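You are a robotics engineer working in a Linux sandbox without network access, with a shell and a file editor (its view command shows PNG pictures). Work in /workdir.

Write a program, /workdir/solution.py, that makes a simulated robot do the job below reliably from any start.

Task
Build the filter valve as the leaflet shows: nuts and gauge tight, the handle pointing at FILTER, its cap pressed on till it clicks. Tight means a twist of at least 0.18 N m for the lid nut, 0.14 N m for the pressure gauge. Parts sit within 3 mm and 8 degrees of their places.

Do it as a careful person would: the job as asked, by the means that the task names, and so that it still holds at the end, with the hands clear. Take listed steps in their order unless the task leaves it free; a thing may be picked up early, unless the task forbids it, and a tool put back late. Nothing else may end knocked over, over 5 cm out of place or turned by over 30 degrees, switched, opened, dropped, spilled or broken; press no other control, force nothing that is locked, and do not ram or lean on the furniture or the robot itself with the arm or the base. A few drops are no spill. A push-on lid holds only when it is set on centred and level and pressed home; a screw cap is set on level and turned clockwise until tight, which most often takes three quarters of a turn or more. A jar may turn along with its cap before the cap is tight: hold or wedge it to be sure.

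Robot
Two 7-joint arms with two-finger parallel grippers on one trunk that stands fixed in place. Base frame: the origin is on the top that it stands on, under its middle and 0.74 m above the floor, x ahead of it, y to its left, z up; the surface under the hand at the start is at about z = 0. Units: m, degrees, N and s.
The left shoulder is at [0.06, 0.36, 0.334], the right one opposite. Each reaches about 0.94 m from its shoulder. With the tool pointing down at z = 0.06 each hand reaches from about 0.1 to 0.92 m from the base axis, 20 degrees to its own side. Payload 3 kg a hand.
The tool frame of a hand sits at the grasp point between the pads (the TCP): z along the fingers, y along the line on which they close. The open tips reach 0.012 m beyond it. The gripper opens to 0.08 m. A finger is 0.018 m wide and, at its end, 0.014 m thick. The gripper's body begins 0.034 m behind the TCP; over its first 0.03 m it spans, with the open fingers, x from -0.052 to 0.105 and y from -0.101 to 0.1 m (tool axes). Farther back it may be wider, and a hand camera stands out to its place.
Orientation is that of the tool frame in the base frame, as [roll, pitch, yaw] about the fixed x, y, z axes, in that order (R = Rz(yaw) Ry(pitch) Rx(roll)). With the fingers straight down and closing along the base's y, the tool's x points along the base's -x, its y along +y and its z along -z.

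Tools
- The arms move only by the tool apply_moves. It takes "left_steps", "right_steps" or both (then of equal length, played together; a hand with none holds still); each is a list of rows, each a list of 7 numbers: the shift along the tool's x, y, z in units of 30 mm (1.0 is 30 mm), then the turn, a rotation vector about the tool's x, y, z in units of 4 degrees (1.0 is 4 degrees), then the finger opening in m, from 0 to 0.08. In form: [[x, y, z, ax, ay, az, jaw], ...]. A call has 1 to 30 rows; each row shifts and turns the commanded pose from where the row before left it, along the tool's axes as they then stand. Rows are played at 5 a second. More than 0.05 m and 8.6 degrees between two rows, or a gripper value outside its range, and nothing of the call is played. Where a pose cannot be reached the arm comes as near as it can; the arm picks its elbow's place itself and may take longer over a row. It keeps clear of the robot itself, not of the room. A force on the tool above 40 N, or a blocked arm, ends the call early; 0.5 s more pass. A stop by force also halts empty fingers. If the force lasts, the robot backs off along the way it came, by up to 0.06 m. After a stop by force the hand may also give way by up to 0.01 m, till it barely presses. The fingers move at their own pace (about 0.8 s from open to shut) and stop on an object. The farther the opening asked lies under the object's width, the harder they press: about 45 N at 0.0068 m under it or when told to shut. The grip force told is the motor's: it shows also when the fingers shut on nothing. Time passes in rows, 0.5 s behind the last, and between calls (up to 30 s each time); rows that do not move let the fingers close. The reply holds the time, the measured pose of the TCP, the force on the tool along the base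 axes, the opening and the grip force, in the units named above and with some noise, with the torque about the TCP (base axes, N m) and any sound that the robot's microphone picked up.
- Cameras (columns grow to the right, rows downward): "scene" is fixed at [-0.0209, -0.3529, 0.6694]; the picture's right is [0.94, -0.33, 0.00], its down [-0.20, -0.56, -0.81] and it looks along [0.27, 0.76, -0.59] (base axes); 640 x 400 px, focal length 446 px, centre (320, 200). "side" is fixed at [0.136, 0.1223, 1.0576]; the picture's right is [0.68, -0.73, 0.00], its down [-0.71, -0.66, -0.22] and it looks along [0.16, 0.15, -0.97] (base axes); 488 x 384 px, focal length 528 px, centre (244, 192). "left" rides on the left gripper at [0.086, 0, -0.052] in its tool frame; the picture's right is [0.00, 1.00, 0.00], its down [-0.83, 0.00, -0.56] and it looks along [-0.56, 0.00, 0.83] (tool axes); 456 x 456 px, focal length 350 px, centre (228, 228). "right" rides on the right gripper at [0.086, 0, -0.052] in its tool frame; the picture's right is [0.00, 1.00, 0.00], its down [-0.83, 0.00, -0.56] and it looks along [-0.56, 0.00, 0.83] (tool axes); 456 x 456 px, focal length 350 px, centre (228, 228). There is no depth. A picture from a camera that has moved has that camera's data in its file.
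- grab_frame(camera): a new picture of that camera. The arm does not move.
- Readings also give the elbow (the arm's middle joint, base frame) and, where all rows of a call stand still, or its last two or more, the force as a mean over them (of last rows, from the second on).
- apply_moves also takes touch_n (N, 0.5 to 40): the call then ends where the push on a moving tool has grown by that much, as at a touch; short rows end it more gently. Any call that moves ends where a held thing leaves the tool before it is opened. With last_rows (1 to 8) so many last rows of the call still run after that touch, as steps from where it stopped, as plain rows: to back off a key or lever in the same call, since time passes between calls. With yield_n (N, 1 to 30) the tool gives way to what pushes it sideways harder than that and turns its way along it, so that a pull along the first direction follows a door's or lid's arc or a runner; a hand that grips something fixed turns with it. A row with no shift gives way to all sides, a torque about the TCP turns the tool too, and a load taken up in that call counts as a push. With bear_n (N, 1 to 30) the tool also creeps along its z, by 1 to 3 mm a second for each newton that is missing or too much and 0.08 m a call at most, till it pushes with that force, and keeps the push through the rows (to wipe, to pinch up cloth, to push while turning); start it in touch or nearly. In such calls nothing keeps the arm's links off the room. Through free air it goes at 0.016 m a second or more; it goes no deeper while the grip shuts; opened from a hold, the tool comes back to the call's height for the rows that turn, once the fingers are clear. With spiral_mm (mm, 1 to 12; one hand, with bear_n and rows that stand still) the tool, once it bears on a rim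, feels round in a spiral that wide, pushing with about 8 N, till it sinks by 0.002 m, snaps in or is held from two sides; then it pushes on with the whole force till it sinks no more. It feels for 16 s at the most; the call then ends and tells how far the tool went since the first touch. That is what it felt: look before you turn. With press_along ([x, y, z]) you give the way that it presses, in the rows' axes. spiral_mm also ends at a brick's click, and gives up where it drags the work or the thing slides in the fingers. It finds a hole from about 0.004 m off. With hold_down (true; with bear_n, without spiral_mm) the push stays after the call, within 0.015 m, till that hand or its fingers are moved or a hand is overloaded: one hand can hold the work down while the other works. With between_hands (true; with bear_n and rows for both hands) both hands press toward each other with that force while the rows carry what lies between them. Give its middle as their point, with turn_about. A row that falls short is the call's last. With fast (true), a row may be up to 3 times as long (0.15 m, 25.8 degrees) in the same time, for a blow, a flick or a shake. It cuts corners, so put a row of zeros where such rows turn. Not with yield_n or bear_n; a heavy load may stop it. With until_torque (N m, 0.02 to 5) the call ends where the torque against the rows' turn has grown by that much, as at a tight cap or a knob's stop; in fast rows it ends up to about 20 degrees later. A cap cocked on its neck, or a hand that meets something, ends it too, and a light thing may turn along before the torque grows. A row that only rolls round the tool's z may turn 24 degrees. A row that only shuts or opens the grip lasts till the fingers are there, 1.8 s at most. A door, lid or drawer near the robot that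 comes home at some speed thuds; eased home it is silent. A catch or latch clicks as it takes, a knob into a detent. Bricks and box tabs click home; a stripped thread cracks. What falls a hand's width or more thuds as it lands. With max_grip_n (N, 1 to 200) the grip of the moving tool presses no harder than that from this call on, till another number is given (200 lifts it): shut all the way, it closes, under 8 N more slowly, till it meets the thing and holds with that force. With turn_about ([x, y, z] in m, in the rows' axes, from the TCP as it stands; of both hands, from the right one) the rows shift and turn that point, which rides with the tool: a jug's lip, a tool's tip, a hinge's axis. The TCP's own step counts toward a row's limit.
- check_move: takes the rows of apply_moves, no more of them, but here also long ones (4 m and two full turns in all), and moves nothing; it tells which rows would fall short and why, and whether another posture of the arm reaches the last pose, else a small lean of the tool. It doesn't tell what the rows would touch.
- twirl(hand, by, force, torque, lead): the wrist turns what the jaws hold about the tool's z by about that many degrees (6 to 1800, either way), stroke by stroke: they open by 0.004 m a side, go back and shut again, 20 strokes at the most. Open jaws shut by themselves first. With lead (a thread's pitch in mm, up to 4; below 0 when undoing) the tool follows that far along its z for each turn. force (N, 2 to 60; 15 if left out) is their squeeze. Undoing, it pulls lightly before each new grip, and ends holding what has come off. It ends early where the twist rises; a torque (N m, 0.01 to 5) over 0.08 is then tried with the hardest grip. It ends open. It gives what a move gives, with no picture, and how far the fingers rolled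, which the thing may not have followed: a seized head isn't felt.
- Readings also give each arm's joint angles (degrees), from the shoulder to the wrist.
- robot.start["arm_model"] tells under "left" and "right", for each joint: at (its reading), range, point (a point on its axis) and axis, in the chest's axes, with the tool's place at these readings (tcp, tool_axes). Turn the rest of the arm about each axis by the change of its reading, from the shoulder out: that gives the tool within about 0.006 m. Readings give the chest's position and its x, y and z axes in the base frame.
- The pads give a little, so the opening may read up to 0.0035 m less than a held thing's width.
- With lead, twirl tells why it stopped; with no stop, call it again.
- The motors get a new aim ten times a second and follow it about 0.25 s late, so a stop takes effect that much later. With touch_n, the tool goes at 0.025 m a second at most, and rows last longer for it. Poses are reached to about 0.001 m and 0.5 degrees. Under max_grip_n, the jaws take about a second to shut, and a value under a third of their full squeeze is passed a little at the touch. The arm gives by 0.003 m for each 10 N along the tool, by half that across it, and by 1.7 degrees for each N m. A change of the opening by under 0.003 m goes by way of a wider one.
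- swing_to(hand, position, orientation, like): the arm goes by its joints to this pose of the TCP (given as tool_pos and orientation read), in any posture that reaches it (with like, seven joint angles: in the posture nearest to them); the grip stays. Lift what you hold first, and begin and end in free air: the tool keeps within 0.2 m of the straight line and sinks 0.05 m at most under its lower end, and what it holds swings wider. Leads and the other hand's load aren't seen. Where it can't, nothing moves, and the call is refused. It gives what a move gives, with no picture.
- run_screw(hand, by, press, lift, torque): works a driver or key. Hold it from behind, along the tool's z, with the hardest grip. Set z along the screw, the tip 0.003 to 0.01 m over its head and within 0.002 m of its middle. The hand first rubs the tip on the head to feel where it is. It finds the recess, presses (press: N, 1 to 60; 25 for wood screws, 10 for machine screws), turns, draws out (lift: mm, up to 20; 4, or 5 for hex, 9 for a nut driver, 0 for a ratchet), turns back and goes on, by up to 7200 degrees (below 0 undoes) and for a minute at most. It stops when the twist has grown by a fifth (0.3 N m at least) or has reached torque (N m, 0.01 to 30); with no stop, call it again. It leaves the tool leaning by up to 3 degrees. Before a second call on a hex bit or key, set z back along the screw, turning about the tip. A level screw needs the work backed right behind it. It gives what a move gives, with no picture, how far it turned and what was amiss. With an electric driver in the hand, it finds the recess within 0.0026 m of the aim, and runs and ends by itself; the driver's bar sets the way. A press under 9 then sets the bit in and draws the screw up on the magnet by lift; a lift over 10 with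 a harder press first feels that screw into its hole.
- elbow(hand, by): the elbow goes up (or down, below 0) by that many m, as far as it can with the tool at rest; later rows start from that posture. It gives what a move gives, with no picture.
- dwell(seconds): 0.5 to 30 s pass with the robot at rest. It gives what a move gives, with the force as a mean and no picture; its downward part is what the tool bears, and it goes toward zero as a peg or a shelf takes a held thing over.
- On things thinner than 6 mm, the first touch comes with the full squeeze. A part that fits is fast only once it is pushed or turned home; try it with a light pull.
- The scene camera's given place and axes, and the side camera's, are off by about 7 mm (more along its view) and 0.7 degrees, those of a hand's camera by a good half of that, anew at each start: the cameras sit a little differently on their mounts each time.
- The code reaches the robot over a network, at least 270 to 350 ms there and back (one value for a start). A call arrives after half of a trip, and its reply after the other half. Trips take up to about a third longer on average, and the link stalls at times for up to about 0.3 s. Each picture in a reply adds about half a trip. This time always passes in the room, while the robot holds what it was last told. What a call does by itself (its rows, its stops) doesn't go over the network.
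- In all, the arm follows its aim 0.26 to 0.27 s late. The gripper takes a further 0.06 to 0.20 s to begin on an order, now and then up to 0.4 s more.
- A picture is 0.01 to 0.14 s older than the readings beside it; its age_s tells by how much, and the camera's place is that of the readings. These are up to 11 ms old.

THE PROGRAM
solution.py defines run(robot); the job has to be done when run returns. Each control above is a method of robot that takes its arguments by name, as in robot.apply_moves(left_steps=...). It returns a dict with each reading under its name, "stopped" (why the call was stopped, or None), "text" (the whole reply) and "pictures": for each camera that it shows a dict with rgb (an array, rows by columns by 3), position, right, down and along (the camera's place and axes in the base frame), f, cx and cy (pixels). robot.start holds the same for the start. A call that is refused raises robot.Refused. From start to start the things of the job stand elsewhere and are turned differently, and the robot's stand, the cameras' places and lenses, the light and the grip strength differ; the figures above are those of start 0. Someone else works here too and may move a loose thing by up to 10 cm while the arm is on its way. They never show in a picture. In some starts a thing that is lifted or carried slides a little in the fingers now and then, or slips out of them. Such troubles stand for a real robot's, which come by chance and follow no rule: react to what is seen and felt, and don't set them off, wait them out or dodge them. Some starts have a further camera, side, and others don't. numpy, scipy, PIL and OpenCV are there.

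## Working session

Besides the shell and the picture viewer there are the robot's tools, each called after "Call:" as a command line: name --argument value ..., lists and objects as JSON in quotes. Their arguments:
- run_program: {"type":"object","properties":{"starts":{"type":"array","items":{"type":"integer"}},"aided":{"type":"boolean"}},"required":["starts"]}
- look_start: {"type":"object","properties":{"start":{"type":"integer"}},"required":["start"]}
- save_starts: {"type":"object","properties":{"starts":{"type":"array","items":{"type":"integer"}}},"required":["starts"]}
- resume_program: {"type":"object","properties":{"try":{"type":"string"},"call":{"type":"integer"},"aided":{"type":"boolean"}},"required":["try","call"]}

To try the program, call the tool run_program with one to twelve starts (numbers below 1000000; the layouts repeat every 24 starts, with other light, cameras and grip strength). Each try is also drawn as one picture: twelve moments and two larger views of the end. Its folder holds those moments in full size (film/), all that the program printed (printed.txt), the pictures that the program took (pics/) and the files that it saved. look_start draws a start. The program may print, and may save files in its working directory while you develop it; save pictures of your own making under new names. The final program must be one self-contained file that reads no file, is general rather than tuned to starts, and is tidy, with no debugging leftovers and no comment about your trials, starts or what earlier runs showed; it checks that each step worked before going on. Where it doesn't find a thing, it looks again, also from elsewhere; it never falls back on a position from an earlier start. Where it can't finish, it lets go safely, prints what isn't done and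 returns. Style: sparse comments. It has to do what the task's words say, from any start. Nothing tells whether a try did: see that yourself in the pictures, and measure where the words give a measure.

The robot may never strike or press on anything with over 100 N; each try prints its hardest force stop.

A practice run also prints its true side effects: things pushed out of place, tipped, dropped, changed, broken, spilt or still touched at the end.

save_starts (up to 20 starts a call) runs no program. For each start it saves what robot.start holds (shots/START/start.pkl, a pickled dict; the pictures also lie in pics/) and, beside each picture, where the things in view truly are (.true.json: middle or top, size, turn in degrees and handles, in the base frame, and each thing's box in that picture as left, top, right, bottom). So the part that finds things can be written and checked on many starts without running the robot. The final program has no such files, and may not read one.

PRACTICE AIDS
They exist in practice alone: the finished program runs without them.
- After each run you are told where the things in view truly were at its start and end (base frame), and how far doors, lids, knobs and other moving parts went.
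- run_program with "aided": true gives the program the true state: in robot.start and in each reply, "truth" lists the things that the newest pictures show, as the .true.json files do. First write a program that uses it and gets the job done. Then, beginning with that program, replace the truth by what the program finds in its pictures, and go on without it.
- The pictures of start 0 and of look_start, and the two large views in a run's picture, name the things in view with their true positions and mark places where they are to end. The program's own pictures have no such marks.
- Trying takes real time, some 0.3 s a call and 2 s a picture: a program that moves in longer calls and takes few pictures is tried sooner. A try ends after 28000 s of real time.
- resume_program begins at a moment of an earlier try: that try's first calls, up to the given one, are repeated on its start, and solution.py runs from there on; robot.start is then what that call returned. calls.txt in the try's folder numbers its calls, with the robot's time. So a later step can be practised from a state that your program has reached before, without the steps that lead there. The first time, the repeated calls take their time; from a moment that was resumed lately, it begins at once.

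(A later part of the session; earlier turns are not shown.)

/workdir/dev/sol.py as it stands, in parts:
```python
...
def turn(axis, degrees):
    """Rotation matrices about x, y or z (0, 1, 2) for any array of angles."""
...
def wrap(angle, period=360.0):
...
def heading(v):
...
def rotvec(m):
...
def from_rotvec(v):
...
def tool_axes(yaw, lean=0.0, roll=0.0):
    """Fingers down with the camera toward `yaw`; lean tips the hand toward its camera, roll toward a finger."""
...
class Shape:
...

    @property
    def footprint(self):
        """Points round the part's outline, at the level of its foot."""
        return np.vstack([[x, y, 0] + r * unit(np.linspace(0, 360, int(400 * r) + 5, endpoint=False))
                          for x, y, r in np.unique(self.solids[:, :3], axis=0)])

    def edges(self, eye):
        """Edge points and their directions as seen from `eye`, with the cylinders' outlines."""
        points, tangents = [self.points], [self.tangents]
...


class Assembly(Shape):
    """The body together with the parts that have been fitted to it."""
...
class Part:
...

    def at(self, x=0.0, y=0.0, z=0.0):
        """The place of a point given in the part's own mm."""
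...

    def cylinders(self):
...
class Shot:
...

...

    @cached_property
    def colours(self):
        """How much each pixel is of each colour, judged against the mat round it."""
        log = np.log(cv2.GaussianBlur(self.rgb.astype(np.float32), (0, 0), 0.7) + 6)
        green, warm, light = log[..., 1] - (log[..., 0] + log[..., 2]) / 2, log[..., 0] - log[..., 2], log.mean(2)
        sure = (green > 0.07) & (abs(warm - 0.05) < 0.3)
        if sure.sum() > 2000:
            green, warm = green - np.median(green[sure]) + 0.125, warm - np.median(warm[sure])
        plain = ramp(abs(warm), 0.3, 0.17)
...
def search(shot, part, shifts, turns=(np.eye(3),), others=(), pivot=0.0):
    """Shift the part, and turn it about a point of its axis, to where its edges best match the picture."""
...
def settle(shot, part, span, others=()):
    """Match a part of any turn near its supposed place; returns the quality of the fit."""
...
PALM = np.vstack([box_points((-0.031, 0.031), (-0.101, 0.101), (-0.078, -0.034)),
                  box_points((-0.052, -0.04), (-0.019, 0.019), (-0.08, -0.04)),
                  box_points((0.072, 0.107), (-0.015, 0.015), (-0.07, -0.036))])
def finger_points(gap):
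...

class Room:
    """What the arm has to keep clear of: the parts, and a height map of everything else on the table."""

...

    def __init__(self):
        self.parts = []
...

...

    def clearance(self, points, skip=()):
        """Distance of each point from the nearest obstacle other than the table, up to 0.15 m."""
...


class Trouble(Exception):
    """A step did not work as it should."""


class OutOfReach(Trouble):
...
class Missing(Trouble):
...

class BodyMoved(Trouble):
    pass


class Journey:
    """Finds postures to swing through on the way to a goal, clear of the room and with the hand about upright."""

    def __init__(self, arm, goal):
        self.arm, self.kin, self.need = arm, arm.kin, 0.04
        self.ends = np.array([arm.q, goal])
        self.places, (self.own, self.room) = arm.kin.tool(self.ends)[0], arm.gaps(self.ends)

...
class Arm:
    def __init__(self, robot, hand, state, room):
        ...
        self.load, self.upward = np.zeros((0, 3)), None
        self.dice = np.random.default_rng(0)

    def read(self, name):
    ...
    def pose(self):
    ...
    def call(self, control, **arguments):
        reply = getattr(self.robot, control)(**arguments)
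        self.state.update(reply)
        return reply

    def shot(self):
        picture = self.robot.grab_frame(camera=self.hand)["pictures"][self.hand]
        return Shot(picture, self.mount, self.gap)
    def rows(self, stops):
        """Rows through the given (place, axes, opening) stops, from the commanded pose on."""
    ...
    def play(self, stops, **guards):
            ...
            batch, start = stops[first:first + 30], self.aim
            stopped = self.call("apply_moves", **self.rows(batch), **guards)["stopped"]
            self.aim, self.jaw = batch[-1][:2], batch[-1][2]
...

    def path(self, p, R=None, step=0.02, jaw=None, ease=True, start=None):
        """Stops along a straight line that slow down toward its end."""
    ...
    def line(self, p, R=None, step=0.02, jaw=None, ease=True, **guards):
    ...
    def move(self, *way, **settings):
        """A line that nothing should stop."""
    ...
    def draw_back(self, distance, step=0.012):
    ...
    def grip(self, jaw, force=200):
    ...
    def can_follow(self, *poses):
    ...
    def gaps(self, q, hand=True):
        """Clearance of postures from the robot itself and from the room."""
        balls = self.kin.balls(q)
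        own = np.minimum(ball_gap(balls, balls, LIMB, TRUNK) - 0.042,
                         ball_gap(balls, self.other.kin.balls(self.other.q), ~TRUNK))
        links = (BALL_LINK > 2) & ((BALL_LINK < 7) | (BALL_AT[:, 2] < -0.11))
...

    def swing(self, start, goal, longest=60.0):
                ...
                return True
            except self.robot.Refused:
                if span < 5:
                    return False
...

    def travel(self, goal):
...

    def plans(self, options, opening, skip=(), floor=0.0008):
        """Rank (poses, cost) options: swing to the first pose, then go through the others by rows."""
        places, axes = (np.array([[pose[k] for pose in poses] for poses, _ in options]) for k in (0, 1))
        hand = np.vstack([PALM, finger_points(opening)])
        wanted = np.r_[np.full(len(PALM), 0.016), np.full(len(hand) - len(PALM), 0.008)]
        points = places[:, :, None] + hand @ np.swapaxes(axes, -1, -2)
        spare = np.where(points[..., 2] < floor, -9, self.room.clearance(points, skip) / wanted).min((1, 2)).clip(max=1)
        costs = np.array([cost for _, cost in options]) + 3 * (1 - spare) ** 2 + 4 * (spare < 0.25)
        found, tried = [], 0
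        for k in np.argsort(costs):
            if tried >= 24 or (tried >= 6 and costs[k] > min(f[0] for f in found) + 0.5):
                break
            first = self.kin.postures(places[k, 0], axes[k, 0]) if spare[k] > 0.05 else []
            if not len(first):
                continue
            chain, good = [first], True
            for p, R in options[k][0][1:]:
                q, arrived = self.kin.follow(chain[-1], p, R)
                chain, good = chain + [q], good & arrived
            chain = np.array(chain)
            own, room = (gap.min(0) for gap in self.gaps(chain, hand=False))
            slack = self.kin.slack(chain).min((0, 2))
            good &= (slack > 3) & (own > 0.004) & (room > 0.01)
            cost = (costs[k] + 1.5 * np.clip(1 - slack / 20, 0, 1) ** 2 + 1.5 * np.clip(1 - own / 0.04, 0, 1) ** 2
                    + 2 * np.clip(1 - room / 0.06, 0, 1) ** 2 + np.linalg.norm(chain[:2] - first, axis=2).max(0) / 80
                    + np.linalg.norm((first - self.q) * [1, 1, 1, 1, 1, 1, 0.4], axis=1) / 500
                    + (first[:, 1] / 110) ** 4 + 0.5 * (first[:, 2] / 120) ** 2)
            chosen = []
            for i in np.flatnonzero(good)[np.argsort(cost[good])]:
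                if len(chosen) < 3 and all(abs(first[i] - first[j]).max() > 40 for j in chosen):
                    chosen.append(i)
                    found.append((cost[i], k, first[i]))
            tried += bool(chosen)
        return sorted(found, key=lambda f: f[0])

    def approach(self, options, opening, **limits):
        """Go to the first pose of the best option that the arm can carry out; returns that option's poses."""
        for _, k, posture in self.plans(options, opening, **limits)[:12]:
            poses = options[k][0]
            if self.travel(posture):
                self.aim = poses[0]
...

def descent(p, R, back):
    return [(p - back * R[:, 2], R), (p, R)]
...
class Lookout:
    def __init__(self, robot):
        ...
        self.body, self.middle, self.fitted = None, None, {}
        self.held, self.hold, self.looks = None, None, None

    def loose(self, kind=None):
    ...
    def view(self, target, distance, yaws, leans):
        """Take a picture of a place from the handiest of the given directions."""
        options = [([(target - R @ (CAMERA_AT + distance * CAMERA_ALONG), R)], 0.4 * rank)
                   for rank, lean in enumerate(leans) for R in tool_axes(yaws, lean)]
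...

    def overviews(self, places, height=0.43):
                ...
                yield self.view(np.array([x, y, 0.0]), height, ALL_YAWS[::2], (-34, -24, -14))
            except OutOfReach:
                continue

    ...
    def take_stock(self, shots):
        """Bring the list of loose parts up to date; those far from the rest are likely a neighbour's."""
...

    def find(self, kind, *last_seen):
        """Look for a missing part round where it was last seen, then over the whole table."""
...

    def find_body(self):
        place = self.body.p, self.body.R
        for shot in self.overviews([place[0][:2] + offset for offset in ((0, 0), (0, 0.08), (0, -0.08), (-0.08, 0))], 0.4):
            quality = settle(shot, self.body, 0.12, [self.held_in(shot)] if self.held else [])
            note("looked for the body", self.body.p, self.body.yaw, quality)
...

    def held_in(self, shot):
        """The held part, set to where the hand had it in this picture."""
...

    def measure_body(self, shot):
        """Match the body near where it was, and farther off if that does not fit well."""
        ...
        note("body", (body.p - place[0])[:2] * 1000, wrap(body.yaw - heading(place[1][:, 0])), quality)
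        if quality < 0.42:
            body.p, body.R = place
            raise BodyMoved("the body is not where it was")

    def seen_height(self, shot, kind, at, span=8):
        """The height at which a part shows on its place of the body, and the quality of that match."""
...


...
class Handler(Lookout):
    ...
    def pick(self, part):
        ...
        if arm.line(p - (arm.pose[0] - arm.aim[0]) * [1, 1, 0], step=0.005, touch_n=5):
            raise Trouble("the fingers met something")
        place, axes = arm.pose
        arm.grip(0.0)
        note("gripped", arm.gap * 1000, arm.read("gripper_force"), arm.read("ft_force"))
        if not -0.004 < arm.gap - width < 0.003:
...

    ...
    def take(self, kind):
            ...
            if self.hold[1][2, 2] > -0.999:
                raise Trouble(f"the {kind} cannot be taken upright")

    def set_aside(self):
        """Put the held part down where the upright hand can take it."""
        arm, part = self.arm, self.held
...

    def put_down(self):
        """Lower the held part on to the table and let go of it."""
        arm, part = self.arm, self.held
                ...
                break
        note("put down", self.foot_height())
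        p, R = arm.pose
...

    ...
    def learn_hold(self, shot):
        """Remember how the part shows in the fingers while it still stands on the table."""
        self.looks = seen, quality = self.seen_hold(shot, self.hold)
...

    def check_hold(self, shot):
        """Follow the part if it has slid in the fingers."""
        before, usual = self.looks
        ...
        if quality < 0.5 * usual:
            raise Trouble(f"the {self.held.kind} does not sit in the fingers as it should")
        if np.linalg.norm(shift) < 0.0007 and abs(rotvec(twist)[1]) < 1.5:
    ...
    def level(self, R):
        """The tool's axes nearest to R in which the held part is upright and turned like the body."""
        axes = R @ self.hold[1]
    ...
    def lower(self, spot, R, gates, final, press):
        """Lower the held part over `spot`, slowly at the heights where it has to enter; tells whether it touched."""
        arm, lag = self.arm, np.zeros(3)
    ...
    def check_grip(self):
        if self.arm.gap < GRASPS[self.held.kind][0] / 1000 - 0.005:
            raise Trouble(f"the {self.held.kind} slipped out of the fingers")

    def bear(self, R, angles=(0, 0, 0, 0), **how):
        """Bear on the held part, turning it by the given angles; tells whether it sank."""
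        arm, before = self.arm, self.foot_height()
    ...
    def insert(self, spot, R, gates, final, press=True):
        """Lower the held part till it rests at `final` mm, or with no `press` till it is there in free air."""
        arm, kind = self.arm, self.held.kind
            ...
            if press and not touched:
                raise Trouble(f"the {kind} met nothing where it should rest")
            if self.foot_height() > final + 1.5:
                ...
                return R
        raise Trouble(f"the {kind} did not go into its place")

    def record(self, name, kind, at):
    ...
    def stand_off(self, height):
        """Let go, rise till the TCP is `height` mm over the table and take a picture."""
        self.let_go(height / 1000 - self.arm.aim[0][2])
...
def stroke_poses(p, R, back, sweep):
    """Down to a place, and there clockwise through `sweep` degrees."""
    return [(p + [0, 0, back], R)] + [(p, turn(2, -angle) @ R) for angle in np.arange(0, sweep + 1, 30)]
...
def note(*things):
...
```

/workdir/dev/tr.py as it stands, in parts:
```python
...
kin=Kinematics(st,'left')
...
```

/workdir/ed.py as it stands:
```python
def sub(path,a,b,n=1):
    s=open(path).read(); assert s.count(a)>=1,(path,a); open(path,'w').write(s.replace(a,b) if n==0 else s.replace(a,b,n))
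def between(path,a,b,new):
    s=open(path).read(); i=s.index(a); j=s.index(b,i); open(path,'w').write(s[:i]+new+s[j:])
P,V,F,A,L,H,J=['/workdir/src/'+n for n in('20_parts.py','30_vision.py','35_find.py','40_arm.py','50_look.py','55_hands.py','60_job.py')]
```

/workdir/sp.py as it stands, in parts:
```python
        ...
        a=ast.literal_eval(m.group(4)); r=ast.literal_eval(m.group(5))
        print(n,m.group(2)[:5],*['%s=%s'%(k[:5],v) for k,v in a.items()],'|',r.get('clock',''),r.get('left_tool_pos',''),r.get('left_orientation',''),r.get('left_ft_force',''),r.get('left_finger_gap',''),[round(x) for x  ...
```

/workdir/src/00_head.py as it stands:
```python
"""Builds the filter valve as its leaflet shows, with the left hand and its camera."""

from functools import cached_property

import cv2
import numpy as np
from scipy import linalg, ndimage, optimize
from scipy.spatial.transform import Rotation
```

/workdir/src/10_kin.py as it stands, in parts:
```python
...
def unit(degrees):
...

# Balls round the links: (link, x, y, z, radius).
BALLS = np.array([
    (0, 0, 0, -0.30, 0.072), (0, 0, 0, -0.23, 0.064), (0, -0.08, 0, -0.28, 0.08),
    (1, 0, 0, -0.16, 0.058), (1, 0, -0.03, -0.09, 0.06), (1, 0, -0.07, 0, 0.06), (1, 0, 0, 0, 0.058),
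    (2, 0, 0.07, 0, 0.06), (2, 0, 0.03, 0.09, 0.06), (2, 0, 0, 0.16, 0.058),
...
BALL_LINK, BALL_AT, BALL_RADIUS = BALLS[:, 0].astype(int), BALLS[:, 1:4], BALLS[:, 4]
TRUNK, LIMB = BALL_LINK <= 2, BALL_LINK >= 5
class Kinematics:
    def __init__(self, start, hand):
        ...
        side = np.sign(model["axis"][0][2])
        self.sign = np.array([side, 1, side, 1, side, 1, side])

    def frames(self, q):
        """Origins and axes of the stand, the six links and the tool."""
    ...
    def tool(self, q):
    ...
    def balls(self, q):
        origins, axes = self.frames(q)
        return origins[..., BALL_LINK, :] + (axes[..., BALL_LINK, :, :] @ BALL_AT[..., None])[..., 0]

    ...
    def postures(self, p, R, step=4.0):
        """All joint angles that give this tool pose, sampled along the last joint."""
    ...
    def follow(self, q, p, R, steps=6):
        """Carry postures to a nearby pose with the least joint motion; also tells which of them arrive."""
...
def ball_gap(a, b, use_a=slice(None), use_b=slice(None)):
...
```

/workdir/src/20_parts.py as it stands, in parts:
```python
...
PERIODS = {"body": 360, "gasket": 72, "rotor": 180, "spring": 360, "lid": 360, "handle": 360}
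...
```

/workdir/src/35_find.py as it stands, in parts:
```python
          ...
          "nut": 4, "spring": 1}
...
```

```bash
cd /workdir; cp -r src src_v26; cat > /tmp/e1.py <<'E'
import sys; sys.path.insert(0,'/workdir')
from ed import *
K='/workdir/src/10_kin.py'
sub('/workdir/src/00_head.py','from functools import cached_property','from collections import namedtuple\nfrom functools import cached_property')
sub(K,'''# Balls round the links: (link, x, y, z, radius).
BALLS = np.array([
    (0, 0, 0, -0.30, 0.072), (0, 0, 0, -0.23, 0.064), (0, -0.08, 0, -0.28, 0.08),
''','''# Balls round the links of the right arm, which the left one mirrors: (link, x, y, z, radius).
BALLS = np.array([
''')
sub(K,'''side, 1, side, 1, side, 1, side])
''','''side, 1, side, 1, side, 1, side])
        self.ball_at = BALL_AT * [1, side, 1]
''')
sub(K,'@ BALL_AT[..., None]','@ self.ball_at[..., None]')

sub(P,'''    def edges(self, eye):
        """Edge points and''','''    @cached_property
    def hull(self):
        """Points round both ends of each cylinder."""
        return np.vstack([[x, y, z] + r * unit(np.arange(0, 360, 15 if r > 0.02 else 30))
                          for x, y, r, *ends in self.solids for z in ends])

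    def edges(self, eye):
        """Edge points and''')
sub(P,'''    def at(self, x=0.0''','''    @property
    def upright(self):
        return self.R[2, 2] > 0.999

    def at(self, x=0.0''')

between(A,'class Room:','    def __init__(self):','''def distance(points, solids, limit):
    """How far the points lie from the nearest of some upright cylinders, up to `limit`."""
    gap, low, high = np.full(len(points), limit, np.float32), points.min(0) - limit, points.max(0) + limit
    for x, y, r, z0, z1 in solids.tolist():
        if low[0] - r < x < high[0] + r and low[1] - r < y < high[1] + r and z1 > low[2] and z0 < high[2]:
            out, up = np.hypot(points[:, 0] - x, points[:, 1] - y) - r, np.maximum(points[:, 2] - z1, z0 - points[:, 2])
            gap = np.minimum(gap, np.where((out > 0) & (up > 0), np.hypot(out, up), np.maximum(out, up)))
    return gap


class Room:
    """What the arm has to keep clear of: the parts, and a height map of everything else on the table."""

    CELL = 0.008
    LOW, HIGH = np.array([-0.2, -0.6, 0.0]), np.array([0.88, 1.1, 0.4])
    # The trunk, which leans back, and the stands of the arms, as upright cylinders.
    ROBOT = np.array([(x, 0, 0.04, -1, 0.11) for x in (-0.05, 0, 0.035)]
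                     + [(-0.03 * k, 0, 0.025, -1, 0.16 + 0.15 * k) for k in range(7)]
                     + [(x, y, r, -1, top) for y in (-0.36, 0.36)
                        for x, r, top in ((0.072, 0.091, 0.093), (0.072, 0.075, 0.3), (-0.03, 0.075, 0.1))])

''')
between(A,'    def clearance(self','class Trouble','''    def clearance(self, points, skip=(), limit=0.15):
        """Distance of each point from the nearest obstacle other than the table."""
        flat = points.reshape(-1, 3).astype(np.float32)
        gap = ndimage.map_coordinates(self.field, (flat - self.LOW).T / self.CELL, order=1, mode="nearest")
        gap = np.minimum(gap + np.maximum(flat[:, 2] - self.HIGH[2], 0), distance(flat, self.ROBOT, limit))
        low, high = flat.min(0) - limit - 0.16, flat.max(0) + limit + 0.16
        for part in self.parts:
            if part not in skip and (low < part.p).all() and (part.p < high).all():
                local = (flat - part.p.astype(np.float32)) @ part.R.astype(np.float32)
                gap = np.minimum(gap, distance(local, part.shape.solids, limit))
        return gap.reshape(points.shape[:-1])


''')
sub(A,'''        self.dice = np.random''','''        self.tried = []
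        self.dice = np.random''')
sub(A,'''        reply = getattr(self.robot, control)(**arguments)
        self.state.update(reply)
''','''        try:
            reply = getattr(self.robot, control)(**arguments)
        except self.robot.Refused as refusal:
            raise OutOfReach("the robot refused a move") from refusal
        self.state.update(reply)
''')
sub(A,'except self.robot.Refused:\n                if span','except OutOfReach:\n                if span')
sub(A,'''        own = np.minimum(ball_gap(balls, balls, LIMB, TRUNK) - 0.042,
                         ball_gap(balls, self.other.kin.balls(self.other.q), ~TRUNK))''','''        own = np.minimum(ball_gap(balls, balls, LIMB, TRUNK) - 0.038,
                         ball_gap(balls, self.other.kin.balls(self.other.q), ~TRUNK) - 0.015)''')
between(A,'    def plans(self','def descent','''    def plans(self, options, opening, skip=(), floor=0.0008):
        """Rank the options, each with the postures in which the arm could begin it."""
        places, axes = (np.array([[pose[k] for pose in option.poses] for option in options]) for k in (0, 1))
        hand = np.vstack([PALM, finger_points(opening)])
        wanted = np.r_[np.full(len(PALM), 0.016), np.full(len(hand) - len(PALM), 0.008)]
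        points = places[:, :, None] + hand @ np.swapaxes(axes, -1, -2)
        spare = np.where(points[..., 2] < floor, -9, self.room.clearance(points, skip, 0.016) / wanted).min((1, 2))
        costs = np.array([option.cost for option in options]) + 3 * (1 - spare) ** 2 + 4 * (spare < 0.25)
        found, tried = [], 0
        for k in np.argsort(costs):
            if tried >= 24 or (tried >= 6 and costs[k] > min(f[0] for f in found) + 0.5):
                break
            first = self.kin.postures(places[k, 0], axes[k, 0]) if spare[k] > 0.05 else []
            if not len(first):
                continue
            chain, good = [first], True
            for p, R in options[k].poses[1:]:
                q, arrived = self.kin.follow(chain[-1], p, R)
                chain, good = chain + [q], good & arrived
            chain = np.array(chain)
            own, room = self.gaps(chain, hand=False)
            slack = self.kin.slack(chain).min((0, 2))
            good &= (slack > 3) & (own[0] > 0.012) & (own.min(0) > 0.001) & (room.min(0) > 0.01)
            cost = (costs[k] + 1.5 * np.clip(1 - slack / 20, 0, 1) ** 2 + 1.5 * np.clip(1 - own.min(0) / 0.04, 0, 1) ** 2
                    + 2 * np.clip(1 - room.min(0) / 0.06, 0, 1) ** 2 + np.linalg.norm(chain[:2] - first, axis=2).max(0) / 80
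                    + np.linalg.norm((first - self.q) * [1, 1, 1, 1, 1, 1, 0.4], axis=1) / 500
                    + (first[:, 1] / 110) ** 4 + 0.5 * (first[:, 2] / 120) ** 2
                    + sum(abs(first - q).max(1) < 30 for q in self.tried))
            chosen = []
            for i in np.flatnonzero(good)[np.argsort(cost[good])]:
                if len(chosen) < 3 and all(abs(first[i] - first[j]).max() > 40 for j in chosen):
                    chosen.append(i)
                    found.append((cost[i], options[k], first[i]))
            tried += bool(chosen)
        return sorted(found, key=lambda f: f[0])

    def approach(self, options, opening, **limits):
        """Go to the first pose of the best option that the arm can carry out, and return that option."""
        for _, option, posture in self.plans(options, opening, **limits)[:14] if options else ():
            self.target = posture
            if self.travel(posture):
                self.aim = option.poses[0]
                if len(option.poses) == 1 or self.can_follow(*option.poses[1:]):
                    return option
        raise OutOfReach("no way for the arm to get there")


''')
sub(A,'self.tried = []','self.target, self.tried = self.q, []')
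sub(A,'class Journey:','''# The arm swings to the first of the poses and goes through the others by rows.
Option = namedtuple("Option", "poses cost detail", defaults=[0.0, None])


class Journey:''')
sub(L,'[([(target - R','[Option([(target - R')
E
python /tmp/e1.py; python - <<'E'
import sys; sys.path.insert(0,'/workdir/dev')
from tr import *
for q in([-50.0, -35, 0, 125, 0, 90, -45],[-25,-35,0,125,0,90,-45],[-25,-25,0,135,0,70,-45]): print(kin.tool(np.array(q,float))[0]*1000)
E
```

```text
[290. 634. 516.]
[385. 511. 516.]
[439. 537. 395.]
```

```bash
cd /workdir; cat > src/55_hands.py <<'E'


# ---------------------------------------------------------------- picking and placing

# In mm: width between the pads, height of the TCP and of the pads' contact over the foot, lowest fingertip height.
Grasp = namedtuple("Grasp", "width height contact lowest")
GRASPS = {"gasket": Grasp(22, 18.6, 11.5, 6.2), "rotor": Grasp(10.5, 88, 85, 1.2), "seat": Grasp(34.6, 13.4, 4.5, 1.2),
          "spring": Grasp(29.4, 15, 10, 1.2), "lid": Grasp(49, 55, 49, 1.2), "nut": Grasp(24.6, 15, 9, 1.2),
          "gauge": Grasp(42, 26, 21, 1.2), "collar": Grasp(42.6, 13.4, 4.5, 1.2), "handle": Grasp(30, 15, 10, 1.2),
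          "cap": Grasp(24.6, 13.4, 6.5, 1.2)}
STEM_GRASP = Grasp(15, 73, 68, 1.2)
LEANS = (0, -10, 10, -20, 20, 26, -30, -40, -50)
PLAY = 0.012
KEYED = ("gasket", "rotor", "lid", "handle")


def grasp_poses(part, grasp, R, opening, shift=0.0):
    """Hover and grip poses for the given tool axes; `shift` sets the pads back from the part's middle."""
    p = part.at(z=grasp.contact) - (grasp.height - grasp.contact) / 1000 * R[:, 2] - shift * R[:, 2] * [1, 1, 0]
    p[2] = max(p[2], grasp.lowest / 1000 - (finger_points(opening) @ R[2]).min())
    return descent(p, R, 0.035 if part.kind == "rotor" else 0.06)


class Handler(Lookout):
    def proper_grasps(self, part, opening):
        """Grasps from straight above, from which the part can be fitted."""
        yaws = part.yaw + np.array([90, 270]) if part.kind in ("rotor", "handle") else np.arange(0, 360, 15)
        costs = np.zeros(len(yaws))
        if part.kind in ("lid", "handle"):
            there = self.body.at(z=200)
            slacks = [self.arm.kin.slack(self.arm.kin.postures(there, R)).min(1).max(initial=0)
                      for R in tool_axes(yaws - part.yaw + self.body.yaw)]
            costs = 3 * np.clip(1 - np.array(slacks) / 30, 0, 1) ** 2
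        grasp = GRASPS[part.kind]
        return [Option(grasp_poses(part, grasp, R, opening), cost, (grasp, True)) for R, cost in zip(tool_axes(yaws), costs)]

    def makeshift_grasps(self, part, opening):
        """Grasps for a part that lies awkwardly, good only for standing it up elsewhere."""
        grasp, axis = STEM_GRASP if part.kind == "rotor" else GRASPS[part.kind], part.R[:, 2]
        if part.kind == "handle":
            yaws, rolls = heading(part.R[:, 1]) + np.array([0, 180]), (0, -8, 8, -15, 15, -22, 22)
        else:
            yaws, rolls = heading(axis) + np.arange(0, 360, 15), (0,)
        options = []
        for lean, roll in ((lean, roll) for lean in LEANS for roll in rolls):
            for R in tool_axes(yaws, lean, roll):
                x, y, z = axis @ R
                if abs(y) > 0.4:
                    continue
                shortfall = max(abs(wrap(np.degrees(np.arctan2(-x, -z)) + 13)) - 37, 0)
                for shift in (0, 0.004) if abs(lean) > 25 and part.upright else (0,):
                    poses = grasp_poses(part, grasp, R, opening, shift)
                    if part.upright or distance((poses[1][0] + PALM @ R.T - part.p) @ part.R, part.shape.solids, 0.01).min() > 0.005:
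                        cost = 3 + abs(lean) / 20 + 6 * abs(y) + shortfall / 6 + 300 * shift
                        options.append(Option(poses, cost, (grasp, False)))
        return options

    def pick(self, part):
        """Grip and lift a loose part; tells whether the grasp is a proper one."""
        arm, kind = self.arm, part.kind
        opening = max(GRASPS[kind].width, STEM_GRASP.width) / 1000 + PLAY + 0.006 * (not part.upright)
        options = self.makeshift_grasps(part, opening) + (self.proper_grasps(part, opening) if part.upright else [])
        ((hover, _), (p, R)), _, (grasp, proper) = arm.approach(options, opening, skip=[part])
        back = np.linalg.norm(hover - p)
        if part.upright:
            p, R = self.aim_at(part, p, R, kind == "handle" or (kind == "rotor" and proper))
        arm.move(p - 0.03 * R[:, 2], R, jaw=opening)
        if arm.line(p - (arm.pose[0] - arm.aim[0]) * [1, 1, 0], step=0.005, touch_n=5):
            if np.linalg.norm(arm.pose[0] - p) > 0.002:
                raise Misplaced(part, "the fingers met something")
        place, axes = arm.pose
        arm.grip(0.0)
        note("gripped", kind, proper, arm.gap * 1000, arm.read("gripper_force"), arm.read("ft_force"), "tilt", np.degrees(np.arccos(-R[2, 2])))
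        if abs(arm.gap * 1000 - grasp.width) > (4 if proper else 6):
            raise Misplaced(part, f"the fingers did not close on the {kind} as they should")
        held_axes = axes.T @ part.R
        if not part.upright:
            held_axes = from_rotvec(np.degrees(held_axes[1, 2]) * np.cross([0, 1, 0], held_axes[:, 2])) @ held_axes
        contact = axes.T @ (part.at(z=grasp.contact) - place) * [1, 0, 1]
        self.carry(part, contact - held_axes[:, 2] * grasp.contact / 1000, held_axes, grasp.width)
        if proper:
            self.learn_hold(arm.shot())
        arm.draw_back(back)
        return proper

    def aim_at(self, part, p, R, follow_turn):
        """Measure the part from the hovering hand, and correct the grip pose for it."""
        self.arm.grip(0.08)
        place, yaw = part.p, part.yaw
        quality = settle(self.arm.shot(), part, 0.009, [self.body])
        note("located", part.kind, part.p, part.yaw, quality, "moved", (part.p - place)[:2] * 1000, wrap(part.yaw - yaw, PERIODS.get(part.kind, 1)))
        if quality < 0.35:
            part.p = place
            raise Misplaced(part, f"the {part.kind} has been moved")
        spin = wrap(part.yaw - yaw, PERIODS[part.kind]) if follow_turn else 0.0
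        if abs(spin) > 10:
            raise Trouble(f"the {part.kind} has been turned")
        return part.p + turn(2, spin) @ (p - place), turn(2, spin) @ R

    def carry(self, part, offset, axes, width):
        self.held, self.hold, self.width, self.sure = part, (offset, axes), width, part.upright
        self.room.parts.remove(part)
        self.arm.load, self.arm.upward = offset + part.shape.footprint @ axes.T, axes[:, 2]

    def empty_hand(self):
        self.held, self.arm.load = None, np.zeros((0, 3))

    def pick_any(self, kind):
        """Pick the handiest part of a kind; if a neighbour hems it in, that one is put elsewhere first."""
        for part in sorted(self.loose(kind), key=lambda part: np.linalg.norm(part.p - self.body.p)):
            try:
                return self.pick(part)
            except OutOfReach:
                if self.held:
                    raise
        others = [other for other in self.room.parts if other is not part]
        hand = part.p + np.vstack([reach * unit(ALL_YAWS[::3]) + [0, 0, z] for reach, z in ((0.03, 0.005), (0.07, 0.05))])
        gaps = [distance((hand - other.p) @ other.R, other.shape.solids, 0.1).min() for other in others]
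        if min(gaps) > 0.02 or others[np.argmin(gaps)] is self.body:
            raise OutOfReach(f"the {kind} cannot be reached")
        self.pick(others[np.argmin(gaps)])
        return False

    def take(self, kind):
        """Get a part of this kind properly into the hand."""
        for _ in range(7):
            if self.held:
                self.set_aside()
            self.find_missing()
            if self.pick_any(kind):
                return
        raise Trouble(f"the {kind} cannot be taken upright")

    def resting_grip(self):
        """Tool axes and height that set the held part down as upright as the table allows, or else on its side."""
        offset, axes = self.hold
        hand, hull = np.vstack([PALM, finger_points(self.arm.gap + PLAY)]), offset + self.held.shape.hull @ axes.T
        for tilt in np.outer([0, 8, 16, 24, 32, 90, 100, 110, 120], [1, -1]).ravel():
            R = from_rotvec(tilt * axes[1]) @ axes.T
            lowest_hand, lowest_part = (hand @ R[2]).min() - 0.001, (hull @ R[2]).min()
            if R[2, 2] < -0.62 and lowest_hand > lowest_part - 0.003:
                return R, -min(lowest_hand, lowest_part)
        return tool_axes(0), -min((hull @ tool_axes(0)[2]).min(), -0.013)

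    def set_aside(self):
        """Put the held part down where the upright hand can take it."""
        arm, part = self.arm, self.held
        axes, height = self.resting_grip()
        spots = self.room.grid[::3, ::3].reshape(-1, 3)
        reach = np.linalg.norm((spots - arm.kin.shoulder)[:, :2], axis=1)
        spots, reach = (a[(reach > 0.27) & (reach < 0.6) & (spots[:, 0] > 0.14)] for a in (spots, reach))
        room = np.minimum(self.room.clearance(spots + [0, 0, 0.004]) - part.shape.radius,
                          self.room.clearance(spots + [0, 0, 0.05]) - 0.07)
        cost = (3 * np.clip(1 - room / 0.05, 0, 2) ** 2 + np.linalg.norm(spots - arm.pose[0], axis=1)
                + 10 * np.maximum(0.33 - reach, 0) + 10 * np.maximum(0.2 - spots[:, 0], 0))
        options = []
        for k in [k for k in np.argsort(cost) if room[k] > 0.006][:16]:
            for R in turn(2, ALL_YAWS[::2]) @ axes:
                p = self.tool_for(spots[k], R) * [1, 1, 0] + [0, 0, height]
                options.append(Option([(p + [0, 0, 0.04], R), (p, R)], cost[k]))
        arm.approach(options, arm.gap + PLAY)
        self.put_down()

    def put_down(self):
        """Lower the held part on to the table and let go of it."""
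        arm, part = self.arm, self.held
        for height, step, touch in ((0.006, 0.008, 5), (-0.003, 0.001, 3)):
            self.held_at(arm.pose)
            drop = (part.p[2] + part.shape.hull @ part.R[2]).min() - height
            if drop > 0.001 and arm.line(arm.aim[0] - [0, 0, drop], step=step, ease=step > 0.001, touch_n=touch):
                break
        self.check_grip()
        self.held_at(arm.pose)
        note("put down", part.kind, part.p * 1000, part.R[2, 2])
        if self.sure:
            part.p, part.R = part.p * [1, 1, 0], turn(2, part.yaw)
            self.room.parts.append(part)
        else:
            self.last_seen[part.kind] = [part.p]
        self.let_go(0.05)

    def let_go(self, rise):
        self.arm.grip(min(self.arm.gap + PLAY, 0.08))
        self.empty_hand()
        self.arm.draw_back(rise)

    def seen_slide(self, shot, slides, spins):
        """How far the held part shows out along the fingers, its axes there and the quality of the match."""
        part, R = self.held_at(shot.tool), shot.tool[1]
        start = part.p
        search(shot, part, np.outer(slides, R[:, 2]) / 1000, turn(2, spins if part.kind in PERIODS else [0]))
        quality = fit([shot], part, [1, 2] + [4] * (part.kind == "handle") + [5] * (part.kind in PERIODS), frame=R)
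        return (part.p - start) @ R[:, 2], R.T @ part.R, quality

    def learn_hold(self, shot):
        """Remember how the part shows in the fingers while it still stands on the table."""
        offset, axes = self.hold
        spins = np.arange(-180, 180, 15) if self.held.kind == "spring" else [0]
        slide, seen, quality = self.seen_slide(shot, [-0.5, 0, 0.5], spins)
        self.hold = offset, axes @ turn(2, heading((axes.T @ seen)[:, 0]))
        self.looks = np.clip(slide, -0.001, 0.001), quality
        note("hold", self.held.kind, offset * 1000, "seen", slide * 1000, rotvec(seen @ axes.T).round(1), quality)

    def check_hold(self, shot):
        """Follow the part if it has slid in the fingers."""
        (offset, axes), (bias, usual) = self.hold, self.looks
        spins = np.arange(-30, 31, 15) if self.held.kind == "spring" else np.arange(-4, 5, 2)
        slide, seen, quality = self.seen_slide(shot, np.arange(-3, 12.1, 0.4), spins)
        twist = rotvec(seen @ axes.T)
        note("slid", self.held.kind, (slide - bias) * 1000, twist.round(1), quality, usual)
        if quality < 0.55 * usual:
            raise Trouble(f"the {self.held.kind} does not sit in the fingers as it should")
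        self.hold = (offset + [0, 0, (slide - bias) * (abs(slide - bias) > 0.0008)],
                     from_rotvec(twist * [0, abs(twist[1]) > 1.5, 1]) @ axes)

    def check_grip(self):
        if self.arm.gap * 1000 < 0.6 * self.width:
            raise Trouble(f"the {self.held.kind} slipped out of the fingers")

    def tool_for(self, foot, R):
        return foot - R @ self.hold[0]

    def foot_height(self):
        p, R = self.arm.pose
        return 1000 * (p + R @ self.hold[0])[2]

    def level(self, R):
        """The tool's axes nearest to R in which the held part is upright and turned like the body."""
        axes = R @ self.hold[1]
        yaw = heading((axes[:, 0] + np.cross(axes[:, 1], [0, 0, 1])))
        if self.held.kind in KEYED:
            yaw += wrap(self.body.yaw - yaw, PERIODS[self.held.kind])
        return turn(2, yaw) @ self.hold[1].T

    def bring(self, kind, spot, entry, final, sweep=0):
        """Hover with a part over a spot of the body, turned like the body; returns the tool's axes."""
        if not self.held:
            self.take(kind)
        arm, body = self.arm, self.body
        yaws = body.yaw + np.arange(0, 360, PERIODS[kind]) if kind in KEYED else ALL_YAWS
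        options = [Option(stroke_poses(self.tool_for(body.at(*spot, final), R), R, (entry - final + 24) / 1000, sweep))
                   for R in turn(2, yaws) @ self.hold[1].T]
        R = arm.approach(options, arm.gap + PLAY, skip=[body] * (not sweep)).poses[0][1]
        arm.move(*arm.aim)
        shot = arm.shot()
        self.check_grip()
        self.check_hold(shot)
        self.measure_body(shot)
        return self.level(R)

    def lower(self, spot, R, gates, final, press):
        """Lower the held part over `spot`, slowly at the heights where it has to enter; tells whether it touched."""
        arm, lag = self.arm, np.zeros(3)
        stages = [(gates[0] + 13, 3), (gates[0] + 5, 2)]
        for gate in gates:
            stages += [(gate + 3, 3), (gate - 3, 1)]
        stages += [(final + 2.5, 3), (final - 5, 1)] if press else [(final, 3)]
        for z, step in stages:
            if self.foot_height() < z + 2.2:
                continue
            goal = self.tool_for(self.body.at(*spot, z), R)
            stopped = arm.line(goal - lag, R, step=step / 1000, ease=False, touch_n=8)
            note("  down", float(z), self.foot_height(), ((arm.pose[0] - goal) * 1000)[:2].round(1), arm.read("ft_force"), bool(stopped))
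            if stopped:
                self.check_grip()
                return True
            lag = 0.5 * (arm.pose[0] - arm.aim[0]) * [1, 1, 0]
        return False

    def bear(self, R, angles=(0, 0, 0, 0), **how):
        """Bear on the held part, turning it by the given angles; tells whether it sank."""
        arm, before = self.arm, self.foot_height()
        foot = arm.aim[0] + arm.aim[1] @ self.hold[0]
        stops = [(self.tool_for(foot, axes), axes, arm.jaw) for axes in turn(2, angles) @ R]
        arm.call("apply_moves", **arm.rows(stops), **how)
        arm.aim = arm.pose
        note("  bore", str(how), float(angles[-1]), before, self.foot_height(), (arm.pose[0] + arm.pose[1] @ self.hold[0] - foot)[:2] * 1000, rotvec(arm.pose[1] @ R.T).round(1), arm.read("ft_force"))
        self.check_grip()
        return self.foot_height() < before - 1.2

    def coax(self, R, keyed):
        """Get a stuck part to sink, by giving way or by turning it to and fro."""
        return self.bear(R, bear_n=8, yield_n=2) or keyed and any(
            self.bear(R, np.linspace(first, last, abs(last - first) + 1), bear_n=3)
            for first, last in ((0, 3), (3, -3), (-3, 7), (7, -7), (-7, 14), (14, -14), (-14, 0)))

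    def insert(self, spot, R, gates, final, press=True):
        """Lower the held part till it rests at `final` mm, or with no `press` till it is there in free air."""
        arm, kind = self.arm, self.held.kind
        for _ in range(4):
            if not self.lower(spot, R, gates, final, press) and press:
                raise Trouble(f"the {kind} met nothing where it should rest")
            if self.foot_height() > final + 1.5:
                self.check_hold(arm.shot())
            if self.foot_height() > final + 1.5:
                if not self.coax(R, kind in ("gasket", "lid", "handle") and self.foot_height() < gates[0] - 4):
                    break
                self.body.p = self.body.p + (self.held_at(arm.pose).p - self.body.at(*spot)) * [1, 1, 0]
                R = turn(2, rotvec(arm.pose[1] @ R.T)[2]) @ R
            if self.foot_height() < final + 1.5:
                return R
        raise Trouble(f"the {kind} did not go into its place")

    def stand_off(self, height):
        """Let go, rise till the TCP is `height` mm over the table and take a picture."""
        self.let_go(height / 1000 - self.arm.aim[0][2])
        self.arm.grip(0.08)
        return self.arm.shot()


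def stroke_poses(p, R, back, sweep):
    """Down to a place, and there clockwise through `sweep` degrees."""
    return [(p + [0, 0, back], R)] + [(p, turn(2, -angle) @ R) for angle in np.arange(0, sweep + 1, 30)]
E
cat > /tmp/e2.py <<'E'
import sys; sys.path.insert(0,'/workdir')
from ed import *
sub(A,'''class BodyMoved(Trouble):
    pass
''','''class BodyMoved(Trouble):
    pass


class Misplaced(Trouble):
    """A loose part is not where or how it was thought to lie."""

    def __init__(self, part, message):
        super().__init__(message)
        self.part = part
''')
sub(L,'''        self.held, self.hold, self.looks = None, None, None
''','''        self.held = self.hold = self.width = self.sure = self.looks = None
        self.last_seen = {}
''')
between(L,'    def find(self, kind','    def find_body','''    def find_missing(self):
        for kind in COUNTS:
            if len(self.loose(kind)) < self.wanted()[kind]:
                self.find(kind, self.last_seen.get(kind, []))

    def find(self, kind, last_seen):
        """Look for a missing part round where it was last seen, then over the whole table."""
        near = [p[:2] + offset for offset in ((0, 0), (0.06, 0.1), (-0.06, -0.1)) for p in last_seen]
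        for shot in self.overviews(near + [*LOOKOUTS, *SECOND_LOOKOUTS]):
            self.take_stock([shot])
            note("looked for", kind, [(p.p[:2].round(3).tolist(), round(p.score, 2)) for p in self.loose(kind)])
            if len(self.loose(kind)) == self.wanted()[kind]:
                return
        raise Missing(f"the {kind} was not found")

''')
sub(L,'self.held_in(shot)','self.held_at(shot.tool)',0)
between(L,'    def held_in','    def measure_body','''    def held_at(self, tool):
        """The held part, set to where the hand has it at this pose."""
        p, R = tool
        self.held.p, self.held.R = p + R @ self.hold[0], R @ self.hold[1]
        return self.held

''')
sub(L,'''        if quality < 0.42:
''','''        if quality < (0.33 if np.linalg.norm(body.p - place[0]) < 0.003 else 0.42):
''')
s=open(L).read(); i=s.index('    def seen_height'); open(L,'w').write(s[:i]+'''    def record(self, name, kind=None, at=None):
        """Enter a part as fitted to the body, or with no `kind` strike it out."""
        self.fitted.pop(name, None)
        if kind:
            self.fitted[name] = kind, at
        self.body.shape = Assembly(self.fitted.values())

    def seen_on_body(self, shot, kind, at):
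        """The height (mm) and turn at which a part shows on its place of the body, and the quality of that match."""
        part = Part(kind, (0, 0), self.body.yaw)
        part.p = self.body.at(*at)
        turns = {"spring": np.arange(0, 360, 30), "handle": np.arange(-20, 21, 1)}.get(kind, [0])
        search(shot, part, np.arange(-8, 8.1, 0.5)[:, None] * [0, 0, 0.001], turn(2, turns))
        quality = fit([shot], part, [2, 5] if kind in PERIODS else [2])
        note("seen", kind, "at", 1000 * part.p[2], "for", float(at[2]), wrap(part.yaw - self.body.yaw), quality)
        return 1000 * part.p[2], wrap(part.yaw - self.body.yaw), quality

    def confirm(self, name, shot=None, leeway=None):
        """See that a fitted part is in its place, from further sides if need be; returns its height and turn."""
        kind, at = self.fitted[name]
        leeway = leeway or {"spring": 8, "seat": 4.5, "rotor": 3}.get(kind, 2.2)
        for aside in (0, 120, 120):
            if shot is None:
                yaws = heading(self.arm.pose[1][:, 0]) + aside + np.arange(-60, 61, 20)
                shot = self.view(self.body.at(*at), 0.19, yaws, (-10, -25))
            self.measure_body(shot)
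            height, twist, quality = self.seen_on_body(shot, kind, at)
            if quality > 0.27 and abs(height - at[2]) < leeway:
                return height, twist
            shot = None
        self.record(name)
        self.last_seen[kind] = [self.body.at(*at)]
        raise Trouble(f"the {kind} is not in its place")
''')
E
python /tmp/e2.py
```

```text
(no output)
```

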